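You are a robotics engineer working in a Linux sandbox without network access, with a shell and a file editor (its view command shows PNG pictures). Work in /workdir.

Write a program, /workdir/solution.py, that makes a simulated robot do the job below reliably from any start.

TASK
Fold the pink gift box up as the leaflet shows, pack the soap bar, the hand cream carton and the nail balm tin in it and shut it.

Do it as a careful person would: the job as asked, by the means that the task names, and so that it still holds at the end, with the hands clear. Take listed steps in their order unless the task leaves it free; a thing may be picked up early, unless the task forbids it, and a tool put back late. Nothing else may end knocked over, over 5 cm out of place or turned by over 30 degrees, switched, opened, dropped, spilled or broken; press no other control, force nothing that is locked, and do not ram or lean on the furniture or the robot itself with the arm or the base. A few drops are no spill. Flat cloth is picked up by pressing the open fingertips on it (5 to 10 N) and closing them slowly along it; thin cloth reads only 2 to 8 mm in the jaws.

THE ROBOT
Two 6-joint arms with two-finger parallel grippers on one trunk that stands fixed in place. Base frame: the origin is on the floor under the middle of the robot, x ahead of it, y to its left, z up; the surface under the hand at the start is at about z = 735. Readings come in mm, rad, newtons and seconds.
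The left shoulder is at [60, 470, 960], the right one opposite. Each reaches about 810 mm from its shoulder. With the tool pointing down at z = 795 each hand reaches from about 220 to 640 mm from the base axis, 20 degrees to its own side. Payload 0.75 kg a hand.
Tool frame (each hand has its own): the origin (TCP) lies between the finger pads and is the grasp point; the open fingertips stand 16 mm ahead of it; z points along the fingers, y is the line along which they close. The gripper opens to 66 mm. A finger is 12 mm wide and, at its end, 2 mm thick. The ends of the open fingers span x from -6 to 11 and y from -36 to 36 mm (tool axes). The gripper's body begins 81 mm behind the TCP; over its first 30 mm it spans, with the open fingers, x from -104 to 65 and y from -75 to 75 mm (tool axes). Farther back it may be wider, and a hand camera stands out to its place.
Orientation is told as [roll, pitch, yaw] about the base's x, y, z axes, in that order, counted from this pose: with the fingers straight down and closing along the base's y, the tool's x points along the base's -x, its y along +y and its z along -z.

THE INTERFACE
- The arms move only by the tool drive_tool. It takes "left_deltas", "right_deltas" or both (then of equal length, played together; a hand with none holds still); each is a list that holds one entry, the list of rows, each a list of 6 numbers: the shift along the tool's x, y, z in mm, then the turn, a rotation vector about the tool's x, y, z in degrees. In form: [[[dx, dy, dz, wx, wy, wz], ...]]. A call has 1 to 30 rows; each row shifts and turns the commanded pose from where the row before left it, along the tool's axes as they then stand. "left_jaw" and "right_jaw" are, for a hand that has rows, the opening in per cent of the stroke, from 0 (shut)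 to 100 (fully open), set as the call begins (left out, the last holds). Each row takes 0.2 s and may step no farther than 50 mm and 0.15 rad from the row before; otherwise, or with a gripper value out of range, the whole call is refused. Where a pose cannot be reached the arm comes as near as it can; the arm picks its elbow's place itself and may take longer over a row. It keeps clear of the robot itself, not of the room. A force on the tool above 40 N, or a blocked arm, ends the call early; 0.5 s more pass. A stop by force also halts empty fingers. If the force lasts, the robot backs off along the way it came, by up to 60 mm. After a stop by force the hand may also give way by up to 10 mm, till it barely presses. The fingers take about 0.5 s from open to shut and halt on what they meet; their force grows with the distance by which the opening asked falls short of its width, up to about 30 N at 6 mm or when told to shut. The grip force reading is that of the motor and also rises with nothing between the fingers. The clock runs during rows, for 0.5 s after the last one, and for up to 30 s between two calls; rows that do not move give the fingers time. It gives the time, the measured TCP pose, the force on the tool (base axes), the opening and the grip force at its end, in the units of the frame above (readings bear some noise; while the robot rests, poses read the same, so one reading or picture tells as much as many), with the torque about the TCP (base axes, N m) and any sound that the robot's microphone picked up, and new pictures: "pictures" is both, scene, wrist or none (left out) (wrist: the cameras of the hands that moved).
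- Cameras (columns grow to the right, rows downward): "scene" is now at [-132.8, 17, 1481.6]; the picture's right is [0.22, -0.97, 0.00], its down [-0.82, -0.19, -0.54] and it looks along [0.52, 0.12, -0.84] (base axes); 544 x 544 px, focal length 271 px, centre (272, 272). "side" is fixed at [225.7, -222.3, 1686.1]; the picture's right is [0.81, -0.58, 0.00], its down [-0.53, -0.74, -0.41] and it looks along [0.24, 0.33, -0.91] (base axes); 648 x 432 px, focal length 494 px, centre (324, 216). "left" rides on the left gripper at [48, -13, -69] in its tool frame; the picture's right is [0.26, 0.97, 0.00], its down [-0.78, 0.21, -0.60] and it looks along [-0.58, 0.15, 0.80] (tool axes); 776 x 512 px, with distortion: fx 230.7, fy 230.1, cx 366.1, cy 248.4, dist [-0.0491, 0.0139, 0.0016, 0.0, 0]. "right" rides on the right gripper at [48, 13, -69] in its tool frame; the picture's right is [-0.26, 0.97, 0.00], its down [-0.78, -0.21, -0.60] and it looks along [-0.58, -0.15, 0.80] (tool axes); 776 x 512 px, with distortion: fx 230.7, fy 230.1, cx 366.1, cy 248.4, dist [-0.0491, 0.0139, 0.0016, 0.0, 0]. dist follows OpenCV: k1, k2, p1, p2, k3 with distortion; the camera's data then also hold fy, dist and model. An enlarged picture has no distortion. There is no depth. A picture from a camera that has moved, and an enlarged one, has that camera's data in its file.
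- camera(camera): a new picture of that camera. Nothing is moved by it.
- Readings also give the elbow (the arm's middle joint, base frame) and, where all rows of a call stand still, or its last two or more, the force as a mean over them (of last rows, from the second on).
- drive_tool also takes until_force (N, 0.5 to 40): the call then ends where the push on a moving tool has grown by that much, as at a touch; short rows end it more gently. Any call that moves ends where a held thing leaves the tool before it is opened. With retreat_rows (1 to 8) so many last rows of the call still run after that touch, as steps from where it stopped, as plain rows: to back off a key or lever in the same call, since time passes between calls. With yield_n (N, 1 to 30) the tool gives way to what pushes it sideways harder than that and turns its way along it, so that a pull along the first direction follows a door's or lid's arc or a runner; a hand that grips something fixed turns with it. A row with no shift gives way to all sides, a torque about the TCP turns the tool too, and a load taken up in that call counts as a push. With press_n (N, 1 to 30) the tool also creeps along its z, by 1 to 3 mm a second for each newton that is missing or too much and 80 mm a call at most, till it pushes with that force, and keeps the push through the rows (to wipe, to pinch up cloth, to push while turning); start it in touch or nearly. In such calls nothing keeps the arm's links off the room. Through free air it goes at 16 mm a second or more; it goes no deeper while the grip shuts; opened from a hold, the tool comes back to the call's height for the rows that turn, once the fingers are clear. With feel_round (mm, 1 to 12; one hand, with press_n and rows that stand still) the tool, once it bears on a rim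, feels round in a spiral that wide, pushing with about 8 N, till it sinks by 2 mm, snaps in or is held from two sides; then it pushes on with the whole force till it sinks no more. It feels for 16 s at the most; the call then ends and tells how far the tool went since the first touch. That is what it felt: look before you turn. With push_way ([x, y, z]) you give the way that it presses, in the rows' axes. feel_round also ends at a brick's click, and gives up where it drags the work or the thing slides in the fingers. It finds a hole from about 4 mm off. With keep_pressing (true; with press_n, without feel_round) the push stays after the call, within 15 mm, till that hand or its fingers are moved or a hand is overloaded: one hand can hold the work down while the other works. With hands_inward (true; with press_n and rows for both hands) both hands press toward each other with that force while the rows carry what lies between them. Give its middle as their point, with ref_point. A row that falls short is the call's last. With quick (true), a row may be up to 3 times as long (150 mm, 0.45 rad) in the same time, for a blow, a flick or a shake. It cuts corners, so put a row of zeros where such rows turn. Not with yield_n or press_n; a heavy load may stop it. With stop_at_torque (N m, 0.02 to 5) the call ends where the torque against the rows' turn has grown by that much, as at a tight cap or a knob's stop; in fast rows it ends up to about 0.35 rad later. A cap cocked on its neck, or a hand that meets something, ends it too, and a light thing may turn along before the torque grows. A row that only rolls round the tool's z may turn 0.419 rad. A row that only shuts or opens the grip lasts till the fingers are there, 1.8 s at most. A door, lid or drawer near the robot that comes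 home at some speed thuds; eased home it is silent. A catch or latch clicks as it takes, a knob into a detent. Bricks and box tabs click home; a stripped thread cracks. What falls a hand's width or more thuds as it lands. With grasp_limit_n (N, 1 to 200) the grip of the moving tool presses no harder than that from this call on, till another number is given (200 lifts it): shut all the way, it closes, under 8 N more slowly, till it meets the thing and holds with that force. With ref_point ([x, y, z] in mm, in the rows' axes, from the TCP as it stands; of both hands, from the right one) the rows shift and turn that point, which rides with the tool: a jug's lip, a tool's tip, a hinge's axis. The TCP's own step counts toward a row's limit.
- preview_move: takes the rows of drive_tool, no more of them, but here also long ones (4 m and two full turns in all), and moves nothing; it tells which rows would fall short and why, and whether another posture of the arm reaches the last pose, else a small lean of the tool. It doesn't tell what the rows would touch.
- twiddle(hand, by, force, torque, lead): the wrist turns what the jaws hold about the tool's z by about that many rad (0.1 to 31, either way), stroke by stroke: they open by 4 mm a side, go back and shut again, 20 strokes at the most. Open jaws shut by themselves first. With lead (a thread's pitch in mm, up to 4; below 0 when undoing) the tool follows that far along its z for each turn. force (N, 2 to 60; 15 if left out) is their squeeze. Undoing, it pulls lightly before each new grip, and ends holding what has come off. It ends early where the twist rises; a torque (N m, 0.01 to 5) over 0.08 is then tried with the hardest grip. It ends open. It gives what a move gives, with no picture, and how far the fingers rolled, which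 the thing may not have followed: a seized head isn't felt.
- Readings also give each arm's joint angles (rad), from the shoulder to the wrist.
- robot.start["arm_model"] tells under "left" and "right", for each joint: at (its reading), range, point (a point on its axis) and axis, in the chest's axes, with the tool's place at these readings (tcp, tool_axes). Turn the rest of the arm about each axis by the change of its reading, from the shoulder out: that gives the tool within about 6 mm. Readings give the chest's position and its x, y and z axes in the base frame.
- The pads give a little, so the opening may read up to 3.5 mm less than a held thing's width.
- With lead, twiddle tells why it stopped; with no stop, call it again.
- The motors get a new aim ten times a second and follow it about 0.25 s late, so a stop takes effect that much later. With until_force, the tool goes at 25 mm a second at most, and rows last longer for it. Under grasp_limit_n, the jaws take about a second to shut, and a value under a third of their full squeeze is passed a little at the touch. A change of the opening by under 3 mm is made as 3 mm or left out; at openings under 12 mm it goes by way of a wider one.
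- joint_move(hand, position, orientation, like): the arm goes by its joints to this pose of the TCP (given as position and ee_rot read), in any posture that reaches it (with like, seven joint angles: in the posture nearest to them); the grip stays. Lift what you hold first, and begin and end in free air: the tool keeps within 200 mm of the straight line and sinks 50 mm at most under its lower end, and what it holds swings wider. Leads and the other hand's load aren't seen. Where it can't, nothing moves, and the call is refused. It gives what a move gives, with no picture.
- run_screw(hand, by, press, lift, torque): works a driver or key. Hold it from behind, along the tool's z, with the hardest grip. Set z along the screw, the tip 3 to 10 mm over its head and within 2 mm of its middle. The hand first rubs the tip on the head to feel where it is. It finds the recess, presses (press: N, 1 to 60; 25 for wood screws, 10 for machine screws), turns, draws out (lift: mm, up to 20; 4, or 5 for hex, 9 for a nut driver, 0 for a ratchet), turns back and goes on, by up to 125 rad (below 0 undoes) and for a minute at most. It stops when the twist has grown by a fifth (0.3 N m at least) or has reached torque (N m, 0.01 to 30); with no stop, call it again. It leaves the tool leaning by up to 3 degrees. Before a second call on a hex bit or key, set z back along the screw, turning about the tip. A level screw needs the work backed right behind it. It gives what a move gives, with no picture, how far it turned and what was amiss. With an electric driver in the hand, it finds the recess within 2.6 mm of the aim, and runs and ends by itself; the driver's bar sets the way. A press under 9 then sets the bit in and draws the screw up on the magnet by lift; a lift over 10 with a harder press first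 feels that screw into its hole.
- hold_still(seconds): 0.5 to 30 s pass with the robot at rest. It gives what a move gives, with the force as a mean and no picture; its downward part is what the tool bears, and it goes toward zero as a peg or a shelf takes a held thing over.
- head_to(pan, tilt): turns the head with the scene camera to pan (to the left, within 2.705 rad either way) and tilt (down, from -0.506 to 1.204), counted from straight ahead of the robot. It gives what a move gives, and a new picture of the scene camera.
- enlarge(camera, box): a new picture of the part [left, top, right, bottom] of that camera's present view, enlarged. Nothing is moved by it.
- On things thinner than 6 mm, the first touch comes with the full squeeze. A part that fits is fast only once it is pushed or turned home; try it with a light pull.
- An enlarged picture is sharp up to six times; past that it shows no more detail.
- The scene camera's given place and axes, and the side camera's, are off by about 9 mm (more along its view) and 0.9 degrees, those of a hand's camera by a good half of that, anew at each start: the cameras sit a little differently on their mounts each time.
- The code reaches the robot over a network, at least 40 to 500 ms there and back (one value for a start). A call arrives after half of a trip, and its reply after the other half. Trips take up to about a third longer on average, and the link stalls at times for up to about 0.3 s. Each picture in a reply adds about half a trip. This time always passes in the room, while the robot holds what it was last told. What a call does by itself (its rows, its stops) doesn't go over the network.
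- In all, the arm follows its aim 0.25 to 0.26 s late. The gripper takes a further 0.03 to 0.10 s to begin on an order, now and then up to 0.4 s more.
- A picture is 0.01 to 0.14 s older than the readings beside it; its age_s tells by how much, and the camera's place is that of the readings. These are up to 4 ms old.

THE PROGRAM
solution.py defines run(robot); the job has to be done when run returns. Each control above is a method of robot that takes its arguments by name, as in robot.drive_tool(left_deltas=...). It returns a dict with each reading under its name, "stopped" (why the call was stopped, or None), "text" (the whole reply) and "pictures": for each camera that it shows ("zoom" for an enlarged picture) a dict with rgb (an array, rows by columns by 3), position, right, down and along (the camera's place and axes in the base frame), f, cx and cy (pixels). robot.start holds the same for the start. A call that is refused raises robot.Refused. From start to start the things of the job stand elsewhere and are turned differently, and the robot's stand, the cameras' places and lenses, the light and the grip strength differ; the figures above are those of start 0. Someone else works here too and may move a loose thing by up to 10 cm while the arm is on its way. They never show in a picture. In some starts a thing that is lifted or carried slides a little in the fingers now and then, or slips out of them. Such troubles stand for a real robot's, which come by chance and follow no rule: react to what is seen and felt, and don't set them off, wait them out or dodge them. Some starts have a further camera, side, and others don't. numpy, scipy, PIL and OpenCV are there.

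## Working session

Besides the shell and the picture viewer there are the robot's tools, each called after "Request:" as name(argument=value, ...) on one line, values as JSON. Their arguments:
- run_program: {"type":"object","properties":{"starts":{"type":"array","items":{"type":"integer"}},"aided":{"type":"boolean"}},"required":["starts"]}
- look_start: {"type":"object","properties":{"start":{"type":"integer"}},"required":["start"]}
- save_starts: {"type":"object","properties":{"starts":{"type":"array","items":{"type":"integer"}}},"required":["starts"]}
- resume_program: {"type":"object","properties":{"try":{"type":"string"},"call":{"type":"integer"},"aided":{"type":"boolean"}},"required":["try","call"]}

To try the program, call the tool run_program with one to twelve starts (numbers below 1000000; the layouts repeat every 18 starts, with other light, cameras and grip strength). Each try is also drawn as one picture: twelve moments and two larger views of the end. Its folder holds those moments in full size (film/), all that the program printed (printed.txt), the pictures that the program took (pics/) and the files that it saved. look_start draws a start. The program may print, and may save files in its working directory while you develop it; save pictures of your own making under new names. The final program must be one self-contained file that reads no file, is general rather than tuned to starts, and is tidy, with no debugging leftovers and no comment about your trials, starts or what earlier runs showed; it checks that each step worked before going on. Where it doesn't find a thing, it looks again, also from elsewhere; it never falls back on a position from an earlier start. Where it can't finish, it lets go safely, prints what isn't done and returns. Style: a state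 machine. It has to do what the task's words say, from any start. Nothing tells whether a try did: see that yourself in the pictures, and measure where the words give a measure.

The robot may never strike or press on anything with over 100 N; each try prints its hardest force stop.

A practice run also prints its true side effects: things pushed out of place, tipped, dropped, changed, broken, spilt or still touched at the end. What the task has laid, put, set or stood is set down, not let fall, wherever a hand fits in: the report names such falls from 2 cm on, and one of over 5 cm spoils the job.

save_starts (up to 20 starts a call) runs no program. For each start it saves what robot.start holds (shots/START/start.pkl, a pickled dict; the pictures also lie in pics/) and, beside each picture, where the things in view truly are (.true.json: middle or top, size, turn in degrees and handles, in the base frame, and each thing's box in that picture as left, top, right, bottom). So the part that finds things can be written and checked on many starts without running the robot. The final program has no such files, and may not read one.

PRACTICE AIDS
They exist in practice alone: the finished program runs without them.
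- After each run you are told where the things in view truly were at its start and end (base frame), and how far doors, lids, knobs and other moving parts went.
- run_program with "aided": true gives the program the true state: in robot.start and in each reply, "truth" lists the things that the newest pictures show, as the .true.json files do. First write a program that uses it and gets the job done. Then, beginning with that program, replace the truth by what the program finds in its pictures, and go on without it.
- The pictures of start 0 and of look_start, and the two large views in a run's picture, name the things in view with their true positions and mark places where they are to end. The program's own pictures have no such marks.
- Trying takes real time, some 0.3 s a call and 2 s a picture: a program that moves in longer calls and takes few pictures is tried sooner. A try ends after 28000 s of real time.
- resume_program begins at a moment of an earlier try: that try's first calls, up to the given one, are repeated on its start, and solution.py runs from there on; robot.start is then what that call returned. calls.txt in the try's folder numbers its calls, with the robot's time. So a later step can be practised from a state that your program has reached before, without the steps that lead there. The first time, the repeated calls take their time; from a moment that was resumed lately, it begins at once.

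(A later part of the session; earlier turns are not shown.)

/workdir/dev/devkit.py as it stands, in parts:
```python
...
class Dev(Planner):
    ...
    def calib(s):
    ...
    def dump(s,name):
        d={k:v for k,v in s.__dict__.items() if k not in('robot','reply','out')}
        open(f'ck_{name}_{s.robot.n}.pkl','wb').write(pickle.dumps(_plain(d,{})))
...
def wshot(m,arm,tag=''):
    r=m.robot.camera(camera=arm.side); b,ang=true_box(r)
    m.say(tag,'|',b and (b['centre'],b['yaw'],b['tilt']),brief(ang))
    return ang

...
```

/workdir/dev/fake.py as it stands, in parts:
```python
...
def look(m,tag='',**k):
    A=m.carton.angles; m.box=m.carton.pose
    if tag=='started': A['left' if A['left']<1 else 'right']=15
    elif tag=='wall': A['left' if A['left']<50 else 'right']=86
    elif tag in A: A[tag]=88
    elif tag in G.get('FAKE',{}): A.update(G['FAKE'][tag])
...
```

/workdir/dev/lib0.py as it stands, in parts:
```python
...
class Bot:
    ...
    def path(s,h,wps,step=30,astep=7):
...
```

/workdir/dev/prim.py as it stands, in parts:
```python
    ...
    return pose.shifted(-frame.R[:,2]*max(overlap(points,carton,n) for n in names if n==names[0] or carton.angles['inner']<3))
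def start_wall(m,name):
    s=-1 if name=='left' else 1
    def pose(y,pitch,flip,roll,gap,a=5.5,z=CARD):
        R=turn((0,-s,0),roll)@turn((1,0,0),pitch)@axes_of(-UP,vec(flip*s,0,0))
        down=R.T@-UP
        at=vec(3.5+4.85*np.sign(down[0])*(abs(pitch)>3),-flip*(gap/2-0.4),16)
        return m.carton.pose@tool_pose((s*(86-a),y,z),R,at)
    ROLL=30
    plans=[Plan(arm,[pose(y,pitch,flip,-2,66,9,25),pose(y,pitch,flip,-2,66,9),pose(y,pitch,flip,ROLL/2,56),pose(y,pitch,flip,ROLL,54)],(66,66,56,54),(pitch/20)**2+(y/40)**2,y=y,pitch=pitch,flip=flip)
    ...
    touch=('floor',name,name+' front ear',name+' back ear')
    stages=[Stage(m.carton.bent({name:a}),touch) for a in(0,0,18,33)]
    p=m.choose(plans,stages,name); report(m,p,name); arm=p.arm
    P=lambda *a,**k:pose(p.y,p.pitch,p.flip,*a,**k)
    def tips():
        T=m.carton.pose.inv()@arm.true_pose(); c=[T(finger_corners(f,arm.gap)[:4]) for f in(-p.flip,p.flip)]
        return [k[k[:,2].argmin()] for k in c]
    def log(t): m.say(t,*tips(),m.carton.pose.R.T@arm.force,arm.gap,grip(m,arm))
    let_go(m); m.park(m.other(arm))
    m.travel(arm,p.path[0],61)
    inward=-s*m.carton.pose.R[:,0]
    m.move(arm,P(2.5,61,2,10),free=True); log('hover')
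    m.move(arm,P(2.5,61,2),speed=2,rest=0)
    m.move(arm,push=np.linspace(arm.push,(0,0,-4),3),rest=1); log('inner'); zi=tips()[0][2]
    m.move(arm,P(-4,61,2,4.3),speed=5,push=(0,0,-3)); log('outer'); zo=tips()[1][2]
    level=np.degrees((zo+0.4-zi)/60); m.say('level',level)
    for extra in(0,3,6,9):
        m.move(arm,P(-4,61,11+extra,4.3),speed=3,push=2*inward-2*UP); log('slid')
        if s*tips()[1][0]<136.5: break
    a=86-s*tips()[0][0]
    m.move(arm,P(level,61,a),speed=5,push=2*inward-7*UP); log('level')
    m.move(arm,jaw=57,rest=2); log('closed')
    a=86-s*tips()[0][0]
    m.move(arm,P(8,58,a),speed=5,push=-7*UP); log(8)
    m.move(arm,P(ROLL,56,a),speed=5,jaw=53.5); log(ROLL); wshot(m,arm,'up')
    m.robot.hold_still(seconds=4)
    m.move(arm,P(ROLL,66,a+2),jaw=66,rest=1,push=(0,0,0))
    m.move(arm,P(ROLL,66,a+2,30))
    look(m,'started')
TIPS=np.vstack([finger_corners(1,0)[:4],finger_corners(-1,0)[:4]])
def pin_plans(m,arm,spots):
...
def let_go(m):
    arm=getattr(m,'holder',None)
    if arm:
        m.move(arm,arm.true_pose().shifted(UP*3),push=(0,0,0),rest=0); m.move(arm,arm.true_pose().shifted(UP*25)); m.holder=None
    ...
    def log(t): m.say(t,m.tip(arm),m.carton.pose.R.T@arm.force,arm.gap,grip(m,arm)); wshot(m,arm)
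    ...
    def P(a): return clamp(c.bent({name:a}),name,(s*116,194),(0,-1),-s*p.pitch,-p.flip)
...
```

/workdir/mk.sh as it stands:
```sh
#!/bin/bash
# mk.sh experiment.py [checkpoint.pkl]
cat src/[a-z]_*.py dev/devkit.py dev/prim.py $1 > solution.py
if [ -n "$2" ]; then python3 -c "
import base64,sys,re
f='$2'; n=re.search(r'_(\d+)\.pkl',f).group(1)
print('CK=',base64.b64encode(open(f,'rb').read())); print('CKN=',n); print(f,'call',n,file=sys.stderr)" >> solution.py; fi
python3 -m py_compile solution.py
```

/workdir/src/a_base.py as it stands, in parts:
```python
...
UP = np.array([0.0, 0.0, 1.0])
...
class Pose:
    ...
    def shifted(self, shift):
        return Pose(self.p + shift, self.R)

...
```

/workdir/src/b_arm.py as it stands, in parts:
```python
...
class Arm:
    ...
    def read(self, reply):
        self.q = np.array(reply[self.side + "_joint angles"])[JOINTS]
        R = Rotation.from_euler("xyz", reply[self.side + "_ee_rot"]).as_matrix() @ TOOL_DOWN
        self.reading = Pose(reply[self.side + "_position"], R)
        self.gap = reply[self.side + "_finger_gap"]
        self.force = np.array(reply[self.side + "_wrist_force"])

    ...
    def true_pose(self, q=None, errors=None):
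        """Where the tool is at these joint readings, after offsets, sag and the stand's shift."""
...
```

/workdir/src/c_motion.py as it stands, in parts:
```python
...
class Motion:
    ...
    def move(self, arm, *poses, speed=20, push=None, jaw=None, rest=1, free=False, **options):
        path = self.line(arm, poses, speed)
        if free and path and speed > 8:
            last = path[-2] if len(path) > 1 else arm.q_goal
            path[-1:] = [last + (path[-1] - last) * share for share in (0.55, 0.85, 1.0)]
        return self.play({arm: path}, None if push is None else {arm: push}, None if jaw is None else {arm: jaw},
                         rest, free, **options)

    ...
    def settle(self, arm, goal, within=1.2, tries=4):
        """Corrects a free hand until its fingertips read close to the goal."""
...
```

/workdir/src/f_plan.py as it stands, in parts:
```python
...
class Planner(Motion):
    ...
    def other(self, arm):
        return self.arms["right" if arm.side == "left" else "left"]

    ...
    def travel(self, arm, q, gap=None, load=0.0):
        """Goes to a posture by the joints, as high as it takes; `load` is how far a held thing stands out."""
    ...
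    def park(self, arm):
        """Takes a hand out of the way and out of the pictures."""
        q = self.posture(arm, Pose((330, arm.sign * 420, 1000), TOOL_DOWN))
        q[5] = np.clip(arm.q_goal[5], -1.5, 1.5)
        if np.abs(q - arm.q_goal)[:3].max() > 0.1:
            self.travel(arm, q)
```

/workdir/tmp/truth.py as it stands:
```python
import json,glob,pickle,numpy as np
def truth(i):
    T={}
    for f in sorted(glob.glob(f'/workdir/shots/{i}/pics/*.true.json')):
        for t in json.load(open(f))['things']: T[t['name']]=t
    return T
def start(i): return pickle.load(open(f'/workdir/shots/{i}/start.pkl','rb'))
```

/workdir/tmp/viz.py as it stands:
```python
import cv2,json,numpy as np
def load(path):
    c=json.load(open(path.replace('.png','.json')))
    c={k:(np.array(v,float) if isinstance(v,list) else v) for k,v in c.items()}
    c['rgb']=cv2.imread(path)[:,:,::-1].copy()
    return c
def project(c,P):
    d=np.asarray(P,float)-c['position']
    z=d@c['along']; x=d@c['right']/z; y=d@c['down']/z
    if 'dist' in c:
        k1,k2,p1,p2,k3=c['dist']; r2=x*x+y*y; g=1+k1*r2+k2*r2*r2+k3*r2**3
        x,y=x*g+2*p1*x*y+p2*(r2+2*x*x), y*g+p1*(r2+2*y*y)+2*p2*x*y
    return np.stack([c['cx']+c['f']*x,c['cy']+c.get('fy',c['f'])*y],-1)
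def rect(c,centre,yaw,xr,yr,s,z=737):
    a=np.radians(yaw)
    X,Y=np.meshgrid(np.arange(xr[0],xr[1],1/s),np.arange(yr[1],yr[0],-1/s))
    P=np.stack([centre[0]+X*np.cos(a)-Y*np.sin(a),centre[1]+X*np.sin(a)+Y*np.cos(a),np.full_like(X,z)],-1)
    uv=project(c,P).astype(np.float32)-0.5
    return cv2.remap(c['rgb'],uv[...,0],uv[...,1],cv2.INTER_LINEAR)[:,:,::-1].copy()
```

```bash
cd /workdir && python3 - <<'E'
s=open('dev/prim.py').read()
a=s.index("    let_go(m); m.park(m.other(arm))\n    m.travel(arm,p.path[0],61)"); b=s.index("TIPS=np.vstack")
s=s[:a]+"""    let_go(m); m.park(m.other(arm))
    G=65; A=8.5
    m.travel(arm,p.path[0],G)
    m.move(arm,P(level,G,A,8),free=True); m.settle(arm,P(level,G,A,6.5),1.0); log('hover')
    m.move(arm,P(level,G,A,3.5),speed=1.5,rest=0)
    m.move(arm,push=np.linspace(arm.push,(0,0,-N),4),rest=1); log('down')
    a=86-s*tips()[0][0]
    m.move(arm,P(level,a+53.3,a,3.5),speed=0.6,jaw=54,grasp_limit_n=F,rest=3); log('closed')
    a=86-s*tips()[0][0]; g=arm.gap
    m.move(arm,P(8,g,a,3.5),speed=3); log(8)
    m.move(arm,P(top,g,a,3.5),speed=5); log(top); wshot(m,arm,'up')
    if top<20: m.move(arm,P(level,g,a,3.5),speed=5); top=level
    m.move(arm,P(top,66,a+2,4),jaw=66,rest=1,push=(0,0,0),grasp_limit_n=200)
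    m.move(arm,P(top,66,a+2,30))
    look(m,'started')
"""+s[b:]
s=s.replace("def start_wall(m,name):","def start_wall(m,name,level=-1.6,N=11,F=7,top=30):")
open('dev/prim.py','w').write(s)
E
cat > dev/e24.py <<'E'
def run(robot):
    m=Dev(robot); m.calib(); m.dump('cal')
    for w in('left','right'):
        start_wall(m,w)
E
./mk.sh dev/e24.py
```

```text
(no output)
```

Request:
run_program(starts=[3,9], aided=true)

```text
start 3: the program ran to its end; ended at 108 s after 47 calls; force stops 0; side effects: none; picture: runs/032_start3/film.png
truly, at the start (base frame, mm): pink gift box middle [337.0, 20.0, 736.0], turned -51.0 degrees; soap bar middle [641.0, -215.0, 749.0], turned 122.0 degrees; pink gift box inside top [338.0, 20.0, 737.0], turned -51.0 degrees; hand cream carton middle [562.0, -156.0, 749.0], turned -156.0 degrees; nail balm tin middle [561.0, -255.0, 748.0], turned 116.0 degrees; pink gift box back wall middle [404.0, 73.0, 736.0], turned to -0.0 degrees (shut 90.0, open 0.0); pink gift box left side middle [267.0, 107.0, 736.0], turned to -0.0 degrees (shut 90.0, open 0.0); pink gift box left back ear middle [334.0, 160.0, 736.0], turned to 0.0 degrees (shut 90.0, open 0.0); pink gift box front wall middle [270.0, -34.0, 736.0], turned to -0.0 degrees (shut 90.0, open 0.0); pink gift box lid middle [468.0, 124.0, 736.0], turned to -0.0 degrees (shut 90.0, open 0.0); pink gift box right side middle [407.0, -68.0, 736.0], turned to -0.0 degrees (shut 90.0, open 0.0); pink gift box right back ear middle [473.0, -14.0, 736.0], turned to 0.0 degrees (shut 90.0, open 0.0); pink gift box left front ear middle [200.0, 53.0, 736.0], turned to -0.0 degrees (shut 90.0, open 0.0); pink gift box wall top middle [248.0, -52.0, 736.0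], turned to -0.0 degrees (shut 90.0, open 0.0); pink gift box left lid wing middle [407.0, 206.0, 736.0], turned to 0.0 degrees (shut 90.0, open 0.0); pink gift box inner wall middle [226.0, -69.0, 736.0], turned to -0.0 degrees (shut 90.0, open 0.0)
truly, at the end (base frame, mm): pink gift box middle [337.0, 20.0, 736.0], turned -52.0 degrees; soap bar middle [641.0, -215.0, 749.0], turned 122.0 degrees; pink gift box inside top [338.0, 21.0, 737.0], turned -52.0 degrees; hand cream carton middle [562.0, -156.0, 749.0], turned -156.0 degrees; nail balm tin middle [561.0, -255.0, 748.0], turned 116.0 degrees; pink gift box right side middle [407.0, -67.0, 738.0], turned to 5.3 degrees (shut 90.0, open 0.0); pink gift box right back ear middle [473.0, -14.0, 739.0], turned to 0.5 degrees (shut 90.0, open 0.0); pink gift box right front ear middle [339.0, -121.0, 738.0], turned to 0.1 degrees (shut 90.0, open 0.0); pink gift box back wall middle [404.0, 74.0, 736.0], turned to 0.0 degrees (shut 90.0, open 0.0); pink gift box front wall middle [270.0, -33.0, 736.0], turned to 0.1 degrees (shut 90.0, open 0.0); pink gift box wall top middle [248.0, -51.0, 736.0], turned to -0.0 degrees (shut 90.0, open 0.0); pink gift box right lid wing middle [534.0, 47.0, 736.0], turned to 0.1 degrees (shut 90.0, open 0.0); pink gift box inner wall middle [226.0, -68.0, 736.0], turned to -0.0 degrees (shut 90.0, open 0.0); pink gift box lid middle [469.0, 125.0, 736.0], turned to -0.0 degrees (shut 90.0, open 0.0); pink gift box left side middle [268.0, 108.0, 738.0], turned to 5.5 degrees (shut 90.0, open 0.0); pink gift box left back ear middle [334.0, 161.0, 738.0], turned to 0.0 degrees (shut 90.0, open 0.0)
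truly, parts that move: pink gift box back wall turns from 90 (shut) to 0 (open) degrees: -0 at the start, -0 to -0 on the way, 0 at the end; pink gift box left side turns from 90 (shut) to 0 (open) degrees: -0 at the start, -0 to 11.6 on the way, 5.5 at the end; pink gift box left back ear turns from 90 (shut) to 0 (open) degrees: 0 at the start, 0 to 0 on the way, 0 at the end; pink gift box front wall turns from 90 (shut) to 0 (open) degrees: -0 at the start, -0 to 0.1 on the way, 0.1 at the end; pink gift box lid turns from 90 (shut) to 0 (open) degrees: -0 at the start, -0.1 to -0 on the way, -0 at the end; pink gift box right side turns from 90 (shut) to 0 (open) degrees: -0 at the start, -0 to 11.1 on the way, 5.3 at the end; pink gift box right back ear turns from 90 (shut) to 0 (open) degrees: 0 at the start, 0 to 0.5 on the way, 0.5 at the end; pink gift box left front ear turns from 90 (shut) to 0 (open) degrees: -0 at the start, -0 to -0 on the way, 0 at the end

start 9: the program ran to its end; ended at 118 s after 50 calls; force stops 0; side effects: none; picture: runs/032_start9/film.png
truly, at the start (base frame, mm): pink gift box middle [354.0, 65.0, 736.0], turned -58.0 degrees; soap bar middle [428.0, -264.0, 749.0], turned -79.0 degrees; pink gift box inside top [355.0, 66.0, 737.0], turned -58.0 degrees; hand cream carton middle [480.0, -347.0, 749.0], turned 3.0 degrees; nail balm tin middle [518.0, -256.0, 748.0], turned -85.0 degrees; gift goods tray middle [476.0, -296.0, 739.0], turned -85.0 degrees; pink gift box right side middle [414.0, -30.0, 736.0], turned to -0.0 degrees (shut 90.0, open 0.0); pink gift box front wall middle [281.0, 20.0, 736.0], turned to -0.0 degrees (shut 90.0, open 0.0); pink gift box right front ear middle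 [340.0, -76.0, 736.0], turned to -0.0 degrees (shut 90.0, open 0.0); pink gift box wall top middle [257.0, 4.0, 736.0], turned to -0.0 degrees (shut 90.0, open 0.0); pink gift box inner wall middle [234.0, -10.0, 736.0], turned to -0.0 degrees (shut 90.0, open 0.0); pink gift box back wall middle [427.0, 111.0, 736.0], turned to -0.0 degrees (shut 90.0, open 0.0); pink gift box right back ear middle [485.0, 16.0, 736.0], turned to 0.0 degrees (shut 90.0, open 0.0); pink gift box left side middle [294.0, 160.0, 736.0], turned to -0.0 degrees (shut 90.0, open 0.0); pink gift box left front ear middle [221.0, 114.0, 736.0], turned to -0.0 degrees (shut 90.0, open 0.0); pink gift box left back ear middle [367.0, 205.0, 736.0], turned to 0.0 degrees (shut 90.0, open 0.0)
truly, at the end (base frame, mm): pink gift box middle [353.0, 63.0, 736.0], turned -58.0 degrees; soap bar middle [428.0, -264.0, 749.0], turned -79.0 degrees; pink gift box inside top [354.0, 63.0, 737.0], turned -58.0 degrees; hand cream carton middle [480.0, -347.0, 749.0], turned 3.0 degrees; nail balm tin middle [518.0, -256.0, 748.0], turned -85.0 degrees; pink gift box right side middle [412.0, -32.0, 736.0], turned to 0.0 degrees (shut 90.0, open 0.0); pink gift box right front ear middle [339.0, -78.0, 736.0], turned to 0.0 degrees (shut 90.0, open 0.0); pink gift box front wall middle [280.0, 18.0, 736.0], turned to 0.0 degrees (shut 90.0, open 0.0); pink gift box right back ear middle [484.0, 13.0, 736.0], turned to 0.0 degrees (shut 90.0, open 0.0); pink gift box wall top middle [256.0, 3.0, 736.0], turned to 0.0 degrees (shut 90.0, open 0.0); pink gift box inner wall middle [233.0, -12.0, 736.0], turned to 0.0 degrees (shut 90.0, open 0.0); pink gift box back wall middle [426.0, 108.0, 736.0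], turned to 0.0 degrees (shut 90.0, open 0.0); pink gift box right lid wing middle [552.0, 67.0, 736.0], turned to 0.0 degrees (shut 90.0, open 0.0); pink gift box left side middle [294.0, 158.0, 741.0], turned to 12.2 degrees (shut 90.0, open 0.0); pink gift box left front ear middle [221.0, 112.0, 741.0], turned to 0.0 degrees (shut 90.0, open 0.0); pink gift box lid middle [496.0, 151.0, 736.0], turned to -0.0 degrees (shut 90.0, open 0.0)
truly, parts that move: pink gift box right side turns from 90 (shut) to 0 (open) degrees: -0 at the start, -0 to 0.2 on the way, 0 at the end; pink gift box front wall turns from 90 (shut) to 0 (open) degrees: -0 at the start, -0 to -0 on the way, 0 at the end; pink gift box right front ear turns from 90 (shut) to 0 (open) degrees: -0 at the start, -0 to -0 on the way, 0 at the end; pink gift box wall top turns from 90 (shut) to 0 (open) degrees: -0 at the start, -0 to -0 on the way, 0 at the end; pink gift box inner wall turns from 90 (shut) to 0 (open) degrees: -0 at the start, -0 to -0 on the way, 0 at the end; pink gift box back wall turns from 90 (shut) to 0 (open) degrees: -0 at the start, -0 to -0 on the way, 0 at the end; pink gift box right back ear turns from 90 (shut) to 0 (open) degrees: 0 at the start, 0 to 0 on the way, 0 at the end; pink gift box left side turns from 90 (shut) to 0 (open) degrees: -0 at the start, -0 to 35.3 on the way, 12.2 at the end
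```

```bash
cd /workdir && for d in $(ls -d runs/*|tail -2); do echo $d; cut -c1-200 $d/out.txt | grep -vE '^((left|right) [0-9]|\[|skip)' ; done
```

```text
runs/032_start3
left left {'cost': 0.9, 'room': 13.3, 'y': 0.0, 'pitch': -12.0, 'flip': 1.0} q [1.  0.5 1.9 0.3 0.7 1.4] [0.9 0.9 1.2 0.2 1.5 1.6]
hover [-76.8   0.2   6.4] [-143.7    0.5    4.7] [-2.5 -0.3  1. ] 66.1 0.0
down [-75.8   0.6   3.3] [-142.5    0.8    1.4] [-0.7 -0.4 13.4] 65.9 0.0
closed [-78.4   0.9   2.6] [-140.5    1.2    1.4] [-4.7 -0.4 15.8] 61.2 6.2
8 [-76.3   0.7   3.3] [-137.3    1.    12. ] [-2.6 -0.4 13.6] 60.8 5.1
30 [-77.4   0.9   3.5] [-124.8    1.3   30.3] [ 2.  -0.4 11.8] 53.5 0.0
up | ([335.0, 22.0, 736.0], -52.0, 0) lef=6
started | moved [-1.5 -0.4] -0.1 tilt 0 lef=6
right right {'cost': 1.1, 'room': 27.0, 'y': 0.0, 'pitch': 12.0, 'flip': -1.0} q [0.9 0.7 1.5 0.  0.7 0.2] [ 1.1  0.9  1.3 -0.6  1.1  0.7]
hover [77.2 -0.4  7. ] [144.2  -0.2   5.3] [ 1.2 -2.2  1.3] 66.1 0.1
down [77.   0.8  2.7] [143.8   1.    1. ] [ 0.8 -1.  15.1] 65.9 0.1
closed [77.7  0.5  2.3] [138.2   0.4   0.7] [-0.4 -1.3 16.8] 59.6 8.1
8 [75.6  0.3  2.3] [134.9   0.1  10.2] [ 0.2  0.5 13. ] 59.0 7.7
30 [75.9  0.8  3.2] [122.3   0.2  29.5] [-0.2  0.8 13.6] 52.4 0.1
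up | ([337.0, 20.0, 736.0], -52.0, 0) lef=6 rig=5
started | moved [0.4 0.8] -0.0 tilt 0 lef=6 rig=5
runs/032_start9
left left {'cost': 0.2, 'room': 27.0, 'y': 0.0, 'pitch': 0.0, 'flip': 1.0} q [ 0.9  0.5  2.  -0.   0.7  1.5] [ 0.9  0.9  1.4 -0.1  1.5  1.6]
hover [-76.7   4.9   6.1] [-143.6    4.9    4.3] [ 0.9 -0.   1.8] 66.1 0.1
down [-76.6  -4.4   5.4] [-143.5   -4.5    3.2] [ 2.2 -0.9 25.4] 66.1 0.0
closed [-80.   -4.6   4.7] [-138.6   -4.6    3. ] [-7.8 -0.6 19.4] 57.7 6.4
8 [-78.4  -4.4   4.6] [-136.1   -4.3   12.7] [-4.7 -0.2 17.9] 57.4 6.6
30 [-77.2  -3.4   4.6] [-126.7   -3.2   32.5] [-2.   0.3 19.9] 56.0 3.5
up | ([354.0, 65.0, 736.0], -58.0, 0) lef=35
started | moved [-0.5 -0.6] -0.2 tilt 0 lef=12
right right {'cost': 2.3, 'room': 12.2, 'y': -30.0, 'pitch': 12.0, 'flip': 1.0} q [ 0.9  0.7  1.4 -0.1  0.8 -2.7] [ 1.1  1.   1.1 -0.6  1.3 -2.4]
hover [ 77.1 -30.    6.1] [144.1 -30.3   4.2] [ 1.3 -1.9  2.2] 66.1 0.0
down [ 77.9 -28.4   2.3] [144.5 -29.    0.4] [ 1.  -0.3 12.3] 65.8 0.2
closed [ 77.9 -28.8   2.8] [142.1 -29.7   0.7] [-0.3  0.2 13.5] 63.3 6.1
8 [ 79.  -30.4   2.1] [134.  -31.2   9.6] [-2.3  1.9 10.3] 54.6 0.0
30 [ 77.8 -30.1   2.6] [125.4 -31.   29.6] [-0.8  1.3 12.4] 53.8 0.2
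up | ([353.0, 63.0, 736.0], -58.0, 0) lef=12
started | moved [ 1.2 -1.3] -0.1 tilt 0 lef=12
```

```bash
cd /workdir && python3 - <<'E'
s=open('dev/prim.py').read()
a=s.index("    G=65; A=8.5"); b=s.index("TIPS=np.vstack")
s=s[:a]+"""    G=66; A=10
    m.travel(arm,p.path[0],G)
    m.move(arm,P(level,G,A,9),free=True); m.settle(arm,P(level,G,A,8),1.0,3); log('hover')
    m.move(arm,P(level,G,A,3.5),speed=1.5,rest=0)
    m.move(arm,push=np.linspace(arm.push,(0,0,-N),4),rest=1); log('down')
    a0=86-s*tips()[0][0]
    for attempt in range(3):
        a=86-s*tips()[0][0]
        m.move(arm,P(level,a0+51,a,3.5),speed=1,jaw=a0+51,rest=2); log('near')
        m.move(arm,jaw=a0+45,grasp_limit_n=F,rest=3); log('closed')
        a=86-s*tips()[0][0]; g=arm.gap
        m.move(arm,P(8,g,a,3.5),speed=3,rest=0)
        m.move(arm,P(top,g,a,3.5),speed=5); log(top)
        held=arm.gap>a0+46; wshot(m,arm,'up')
        m.move(arm,P(top,66,a,3.5),jaw=66,rest=1,speed=2,grasp_limit_n=200)
        if held: break
        m.move(arm,P(level,66,a,3.5),speed=8); log('again')
    m.move(arm,arm.true_pose().shifted(UP*2),push=(0,0,0),rest=0)
    m.move(arm,arm.true_pose().shifted(UP*30))
    look(m,'started')
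"""+s[b:]
open('dev/prim.py','w').write(s)
E
./mk.sh dev/e24.py
```

```text
(no output)
```

Request:
run_program(starts=[3,9], aided=true)

```text
start 3: the program ran to its end; ended at 172 s after 83 calls; force stops 0; side effects: none; picture: runs/033_start3/film.png
truly, at the start (base frame, mm): pink gift box middle [337.0, 20.0, 736.0], turned -51.0 degrees; soap bar middle [641.0, -215.0, 749.0], turned 122.0 degrees; pink gift box inside top [338.0, 20.0, 737.0], turned -51.0 degrees; hand cream carton middle [562.0, -156.0, 749.0], turned -156.0 degrees; nail balm tin middle [561.0, -255.0, 748.0], turned 116.0 degrees; pink gift box back wall middle [404.0, 73.0, 736.0], turned to -0.0 degrees (shut 90.0, open 0.0); pink gift box left side middle [267.0, 107.0, 736.0], turned to -0.0 degrees (shut 90.0, open 0.0); pink gift box left back ear middle [334.0, 160.0, 736.0], turned to 0.0 degrees (shut 90.0, open 0.0); pink gift box front wall middle [270.0, -34.0, 736.0], turned to -0.0 degrees (shut 90.0, open 0.0); pink gift box lid middle [468.0, 124.0, 736.0], turned to -0.0 degrees (shut 90.0, open 0.0); pink gift box right side middle [407.0, -68.0, 736.0], turned to -0.0 degrees (shut 90.0, open 0.0); pink gift box right back ear middle [473.0, -14.0, 736.0], turned to 0.0 degrees (shut 90.0, open 0.0); pink gift box left front ear middle [200.0, 53.0, 736.0], turned to -0.0 degrees (shut 90.0, open 0.0); pink gift box wall top middle [248.0, -52.0, 736.0], turned to -0.0 degrees (shut 90.0, open 0.0); pink gift box left lid wing middle [407.0, 206.0, 736.0], turned to 0.0 degrees (shut 90.0, open 0.0); pink gift box inner wall middle [226.0, -69.0, 736.0], turned to -0.0 degrees (shut 90.0, open 0.0)
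truly, at the end (base frame, mm): pink gift box middle [332.0, 21.0, 736.0], turned -52.0 degrees; soap bar middle [641.0, -215.0, 749.0], turned 122.0 degrees; pink gift box inside top [333.0, 22.0, 737.0], turned -52.0 degrees; hand cream carton middle [562.0, -156.0, 749.0], turned -156.0 degrees; nail balm tin middle [561.0, -255.0, 748.0], turned 116.0 degrees; pink gift box right side middle [400.0, -66.0, 745.0], turned to 20.1 degrees (shut 90.0, open 0.0); pink gift box right back ear middle [467.0, -14.0, 745.0], turned to 0.0 degrees (shut 90.0, open 0.0); pink gift box right front ear middle [332.0, -119.0, 745.0], turned to 0.0 degrees (shut 90.0, open 0.0); pink gift box back wall middle [400.0, 74.0, 736.0], turned to 0.0 degrees (shut 90.0, open 0.0); pink gift box front wall middle [265.0, -32.0, 736.0], turned to 0.0 degrees (shut 90.0, open 0.0); pink gift box wall top middle [242.0, -49.0, 736.0], turned to 0.0 degrees (shut 90.0, open 0.0); pink gift box right lid wing middle [530.0, 46.0, 736.0], turned to 0.0 degrees (shut 90.0, open 0.0); pink gift box inner wall middle [220.0, -66.0, 736.0], turned to 0.0 degrees (shut 90.0, open 0.0); pink gift box lid middle [465.0, 124.0, 736.0], turned to -0.0 degrees (shut 90.0, open 0.0); pink gift box left side middle [264.0, 108.0, 744.0], turned to 17.9 degrees (shut 90.0, open 0.0); gift goods tray middle [585.0, -202.0, 739.0], turned 116.0 degrees
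truly, parts that move: pink gift box back wall turns from 90 (shut) to 0 (open) degrees: -0 at the start, -0 to -0 on the way, 0 at the end; pink gift box left side turns from 90 (shut) to 0 (open) degrees: -0 at the start, -0 to 42.2 on the way, 17.9 at the end; pink gift box left back ear turns from 90 (shut) to 0 (open) degrees: 0 at the start, 0 to 0.1 on the way, 0.1 at the end; pink gift box front wall turns from 90 (shut) to 0 (open) degrees: -0 at the start, -0 to -0 on the way, 0 at the end; pink gift box lid turns from 90 (shut) to 0 (open) degrees: -0 at the start, -0.1 to -0 on the way, -0 at the end; pink gift box right side turns from 90 (shut) to 0 (open) degrees: -0 at the start, -0 to 48.1 on the way, 20.1 at the end; pink gift box right back ear turns from 90 (shut) to 0 (open) degrees: 0 at the start, 0 to 0 on the way, 0 at the end; pink gift box left front ear turns from 90 (shut) to 0 (open) degrees: -0 at the start, -0 to 0.1 on the way, 0.1 at the end

start 9: the program ran to its end; ended at 145 s after 64 calls; force stops 0; side effects: none; picture: runs/033_start9/film.png
truly, at the start (base frame, mm): pink gift box middle [354.0, 65.0, 736.0], turned -58.0 degrees; soap bar middle [428.0, -264.0, 749.0], turned -79.0 degrees; pink gift box inside top [355.0, 66.0, 737.0], turned -58.0 degrees; hand cream carton middle [480.0, -347.0, 749.0], turned 3.0 degrees; nail balm tin middle [518.0, -256.0, 748.0], turned -85.0 degrees; gift goods tray middle [476.0, -296.0, 739.0], turned -85.0 degrees; pink gift box right side middle [414.0, -30.0, 736.0], turned to -0.0 degrees (shut 90.0, open 0.0); pink gift box front wall middle [281.0, 20.0, 736.0], turned to -0.0 degrees (shut 90.0, open 0.0); pink gift box right front ear middle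 [340.0, -76.0, 736.0], turned to -0.0 degrees (shut 90.0, open 0.0); pink gift box wall top middle [257.0, 4.0, 736.0], turned to -0.0 degrees (shut 90.0, open 0.0); pink gift box inner wall middle [234.0, -10.0, 736.0], turned to -0.0 degrees (shut 90.0, open 0.0); pink gift box back wall middle [427.0, 111.0, 736.0], turned to -0.0 degrees (shut 90.0, open 0.0); pink gift box right back ear middle [485.0, 16.0, 736.0], turned to 0.0 degrees (shut 90.0, open 0.0); pink gift box left side middle [294.0, 160.0, 736.0], turned to -0.0 degrees (shut 90.0, open 0.0); pink gift box left front ear middle [221.0, 114.0, 736.0], turned to -0.0 degrees (shut 90.0, open 0.0); pink gift box left back ear middle [367.0, 205.0, 736.0], turned to 0.0 degrees (shut 90.0, open 0.0)
truly, at the end (base frame, mm): pink gift box middle [352.0, 61.0, 736.0], turned -58.0 degrees; soap bar middle [428.0, -264.0, 749.0], turned -79.0 degrees; pink gift box inside top [353.0, 62.0, 737.0], turned -58.0 degrees; hand cream carton middle [480.0, -347.0, 749.0], turned 3.0 degrees; nail balm tin middle [518.0, -256.0, 748.0], turned -85.0 degrees; pink gift box right side middle [411.0, -33.0, 742.0], turned to 14.1 degrees (shut 90.0, open 0.0); pink gift box right front ear middle [338.0, -79.0, 742.0], turned to 0.0 degrees (shut 90.0, open 0.0); pink gift box front wall middle [279.0, 16.0, 736.0], turned to 0.0 degrees (shut 90.0, open 0.0); pink gift box right back ear middle [483.0, 13.0, 742.0], turned to 0.0 degrees (shut 90.0, open 0.0); pink gift box wall top middle [255.0, 0.0, 736.0], turned to -0.0 degrees (shut 90.0, open 0.0); pink gift box inner wall middle [232.0, -15.0, 736.0], turned to 0.0 degrees (shut 90.0, open 0.0); pink gift box back wall middle [424.0, 107.0, 736.0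], turned to -0.0 degrees (shut 90.0, open 0.0); pink gift box right lid wing middle [550.0, 67.0, 736.0], turned to 0.0 degrees (shut 90.0, open 0.0); pink gift box left side middle [292.0, 156.0, 742.0], turned to 12.5 degrees (shut 90.0, open 0.0); pink gift box left front ear middle [219.0, 109.0, 742.0], turned to -0.0 degrees (shut 90.0, open 0.0); pink gift box lid middle [493.0, 151.0, 736.0], turned to 0.0 degrees (shut 90.0, open 0.0)
truly, parts that move: pink gift box right side turns from 90 (shut) to 0 (open) degrees: -0 at the start, -0 to 38.1 on the way, 14.1 at the end; pink gift box front wall turns from 90 (shut) to 0 (open) degrees: -0 at the start, -0 to -0 on the way, 0 at the end; pink gift box right front ear turns from 90 (shut) to 0 (open) degrees: -0 at the start, -0 to -0 on the way, 0 at the end; pink gift box wall top turns from 90 (shut) to 0 (open) degrees: -0 at the start, -0 to -0 on the way, -0 at the end; pink gift box inner wall turns from 90 (shut) to 0 (open) degrees: -0 at the start, -0 to -0 on the way, 0 at the end; pink gift box back wall turns from 90 (shut) to 0 (open) degrees: -0 at the start, -0 to -0 on the way, -0 at the end; pink gift box right back ear turns from 90 (shut) to 0 (open) degrees: 0 at the start, 0 to 0 on the way, 0 at the end; pink gift box left side turns from 90 (shut) to 0 (open) degrees: -0 at the start, -0 to 35.7 on the way, 12.5 at the end
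```

```bash
cd /workdir && for d in $(ls -d runs/*|tail -2); do echo $d; cut -c1-200 $d/out.txt | grep -vE '^((left|right) [0-9{]|\[|skip|hover)' ; done; cat tmp/lay2.py | head -40
```

```text
runs/033_start3
left left {'cost': 0.8, 'room': 13.3, 'y': 0.0, 'pitch': -12.0, 'flip': 1.0} q [1.  0.5 1.9 0.3 0.7 1.4] [0.9 0.9 1.2 0.2 1.5 1.6]
down [-72.   -0.1   5.4] [-138.3   -0.4    2.9] [ 1.5  0.4 13.4] 65.5 0.0
near [-71.5  -0.3   4.7] [-138.2   -0.6    3.1] [-0.3  0.1 16.3] 65.9 0.0
closed [-74.7  -0.6   2.7] [-138.3   -0.2    1.4] [-2.9  1.3 15.8] 62.8 6.2
30 [-72.5  -0.6   3.4] [-125.2    0.1   33.6] [-3.1 -0.6 14.3] 59.9 2.9
up | ([337.0, 19.0, 736.0], -51.0, 0) lef=38
again [-76.    0.2   2.9] [-142.9    0.8    1.6] [ 4.6 -0.3  4.3] 66.1 0.1
near [-76.4   0.1   3.4] [-143.3    1.     1.7] [4.3 0.7 3.9] 66.1 0.0
closed [-80.5   0.7   3. ] [-141.4    1.5    1.2] [1.4 0.  0.6] 60.1 0.3
30 [-78.5   0.6   3.5] [-130.6    1.2   33.4] [-3.3 -0.7 16.1] 59.2 0.0
up | ([334.0, 23.0, 736.0], -52.0, 0) lef=41
again [-81.4   0.2   3.2] [-148.4    1.2    1.6] [3.7 0.8 4.3] 66.1 0.1
near [-81.2   0.2   3.3] [-148.1    1.     1.6] [4.2 0.3 4.8] 66.1 0.0
closed [-84.7   1.    3.1] [-144.7    1.5    1.3] [ 4.1 -0.8  5.2] 59.2 0.1
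30 [-83.3   0.8   3.1] [-134.5    1.4   32.8] [-4.3  1.3 16.3] 58.3 0.1
up | ([332.0, 26.0, 736.0], -52.0, 0) lef=42
again [-85.    0.5   3.1] [-151.7    1.4    1.3] [ 3.5 -0.1  6.2] 65.9 0.1
started | moved [-8.2 -0.4] -0.7 tilt 0 lef=18
right right {'cost': 1.2, 'room': 27.0, 'y': 0.0, 'pitch': 12.0, 'flip': -1.0} q [0.9 0.7 1.5 0.  0.7 0.2] [ 1.1  0.9  1.2 -0.6  1.1  0.7]
down [75.5  0.9  3.3] [142.4   1.    1.5] [ 1.4 -0.3 13.8] 66.1 0.0
near [77.1  0.8  3.2] [139.8   0.1   1.5] [ 1.6 -0.5 17.4] 61.9 0.1
closed [76.5  0.6  3.2] [138.8  -0.    1.5] [ 0.3 -0.9 16.5] 61.4 8.2
30 [74.7  1.2  3. ] [122.9   0.5  30.7] [-1.8  2.1 12.6] 54.7 0.1
up | ([333.0, 25.0, 736.0], -52.0, 0) lef=18 rig=4
again [77.2 -1.2  4.2] [143.9  -1.9   2.3] [-0.9  5.8  5.8] 65.9 0.1
near [78.2 -1.5  3.9] [140.8  -2.1   2.1] [ 0.6 -5.2 16.4] 61.7 0.1
closed [78.6 -1.2  4.3] [140.3  -1.7   2.6] [ 2.  -3.8 16.2] 60.8 7.5
30 [78.6 -0.5  3.9] [128.1  -1.   32.6] [ 1.2 -2.7 15.9] 56.3 4.2
up | ([332.0, 23.0, 736.0], -52.0, 0) lef=18 rig=41
again [80.6 -0.7  4.1] [147.6  -1.3   2.3] [-0.3  2.5  2.9] 66.1 0.0
near [81.4 -1.7  3.6] [144.4  -2.1   1.8] [-1.1  4.6  5.9] 62.1 0.2
closed [83.7 -2.2  3.5] [140.1  -2.6   1.8] [-0.9  1.9  3.6] 55.6 0.8
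30 [80.6 -1.   4.1] [128.4  -0.8  32.1] [ 1.5 -5.4 18.6] 54.5 0.0
up | ([333.0, 21.0, 736.0], -52.0, 0) lef=18 rig=48
again [83.3 -1.7  4. ] [150.1  -2.6   2.1] [-1.   4.4  5. ] 65.9 0.8
started | moved [ 3.6 -2.6] -0.1 tilt 0 lef=18 rig=20
runs/033_start9
left left {'cost': 0.2, 'room': 27.0, 'y': 0.0, 'pitch': 0.0, 'flip': 1.0} q [ 0.9  0.5  2.  -0.   0.7  1.5] [ 0.9  0.9  1.4 -0.1  1.5  1.6]
down [-77.5  -4.6   3.6] [-143.9   -4.5    1.7] [ 2.1 -0.1 18. ] 65.5 0.0
near [-79.8  -4.6   3.5] [-140.    -4.5    2. ] [-7.  -0.8 17.4] 59.4 0.1
closed [-79.2  -4.6   3.9] [-139.1   -4.3    2.6] [-5.6  0.3 17.2] 59.1 6.1
30 [-78.1   5.8   3.5] [-127.5    6.1   31.7] [-4.1  0.1 18.8] 56.0 5.0
up | ([353.0, 66.0, 736.0], -58.0, 0) lef=36
started | moved [-0.4 -0.4] -0.3 tilt 0 lef=12
right right {'cost': 2.4, 'room': 12.3, 'y': -30.0, 'pitch': 12.0, 'flip': 1.0} q [ 0.9  0.8  1.4 -0.1  0.8 -2.7] [ 1.1  1.   1.1 -0.6  1.3 -2.3]
down [ 76.2 -27.4   3.9] [143.1 -27.9   1.8] [ 1.6 -3.1 16.8] 66.1 0.1
near [ 76.4 -28.    3.3] [140.8 -28.4   1.3] [ 0.7 -0.9 15. ] 63.6 6.3
closed [ 76.6 -28.3   3.2] [141.  -28.8   1.2] [-0.2  0.1 15. ] 63.6 6.2
30 [ 76.4 -29.2   3.8] [123.8 -30.1  30.4] [-0.9  1.2 14.9] 53.5 0.1
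up | ([354.0, 64.0, 736.0], -58.0, 0) lef=12
again [ 78.2 -32.7   3.2] [144.8 -33.9   1.2] [-0.9  4.9  5. ] 65.8 0.7
near [ 79.1 -31.8   4.3] [142.6 -32.9   2.2] [ 2.8 -6.1 20.7] 62.7 4.5
closed [ 78.8 -32.1   3.4] [142.4 -32.9   1.4] [ 3.  -7.1 20.3] 62.7 6.4
30 [ 80.1 -32.    3.5] [130.6 -32.8  32.5] [ 4.  -7.1 20.3] 57.4 5.8
up | ([352.0, 62.0, 736.0], -58.0, 0) lef=12 rig=38
started | moved [ 1.7 -3.7] 0.5 tilt 0 lef=12 rig=14
import sys; sys.path.insert(0,'tmp')
from truth import *
from viz import *
import numpy as np
P=np.load('tmp/poses.npy')
ims=[]
for i in range(18):
    c=load(f'shots/{i}/pics/000_scene.png')
    im=rect(c,(450,50),-90,(-520,520),(-380,420),0.25,735)
    x,y,a=P[i][:3]; R=np.array([[np.cos(a),-np.sin(a)],[np.sin(a),np.cos(a)]])
    f=lambda p:(R@p+(x,y))[0].round()
    cv2.putText(im,f'{i} {f((-86,-59.5)):.0f} {f((86,-59.5)):.0f}',(5,16),0,0.5,(255,0,0),2); ims.append(im)
ims+=[ims[0]*0]*2
cv2.imwrite('tmp/a.png',np.vstack([np.hstack(ims[i:i+5]) for i in range(0,20,5)]))
```

```bash
cd /workdir && cat tmp/viz.py tmp/truth.py && sed -i 's/(-520,520),(-380,420),0.25/(-560,560),(-380,520),0.34/' tmp/lay2.py && python3 tmp/lay2.py
```

```text
import cv2,json,numpy as np
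def load(path):
    c=json.load(open(path.replace('.png','.json')))
    c={k:(np.array(v,float) if isinstance(v,list) else v) for k,v in c.items()}
    c['rgb']=cv2.imread(path)[:,:,::-1].copy()
    return c
def project(c,P):
    d=np.asarray(P,float)-c['position']
    z=d@c['along']; x=d@c['right']/z; y=d@c['down']/z
    if 'dist' in c:
        k1,k2,p1,p2,k3=c['dist']; r2=x*x+y*y; g=1+k1*r2+k2*r2*r2+k3*r2**3
        x,y=x*g+2*p1*x*y+p2*(r2+2*x*x), y*g+p1*(r2+2*y*y)+2*p2*x*y
    return np.stack([c['cx']+c['f']*x,c['cy']+c.get('fy',c['f'])*y],-1)
def rect(c,centre,yaw,xr,yr,s,z=737):
    a=np.radians(yaw)
    X,Y=np.meshgrid(np.arange(xr[0],xr[1],1/s),np.arange(yr[1],yr[0],-1/s))
    P=np.stack([centre[0]+X*np.cos(a)-Y*np.sin(a),centre[1]+X*np.sin(a)+Y*np.cos(a),np.full_like(X,z)],-1)
    uv=project(c,P).astype(np.float32)-0.5
    return cv2.remap(c['rgb'],uv[...,0],uv[...,1],cv2.INTER_LINEAR)[:,:,::-1].copy()
import json,glob,pickle,numpy as np
def truth(i):
    T={}
    for f in sorted(glob.glob(f'/workdir/shots/{i}/pics/*.true.json')):
        for t in json.load(open(f))['things']: T[t['name']]=t
    return T
def start(i): return pickle.load(open(f'/workdir/shots/{i}/start.pkl','rb'))
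```

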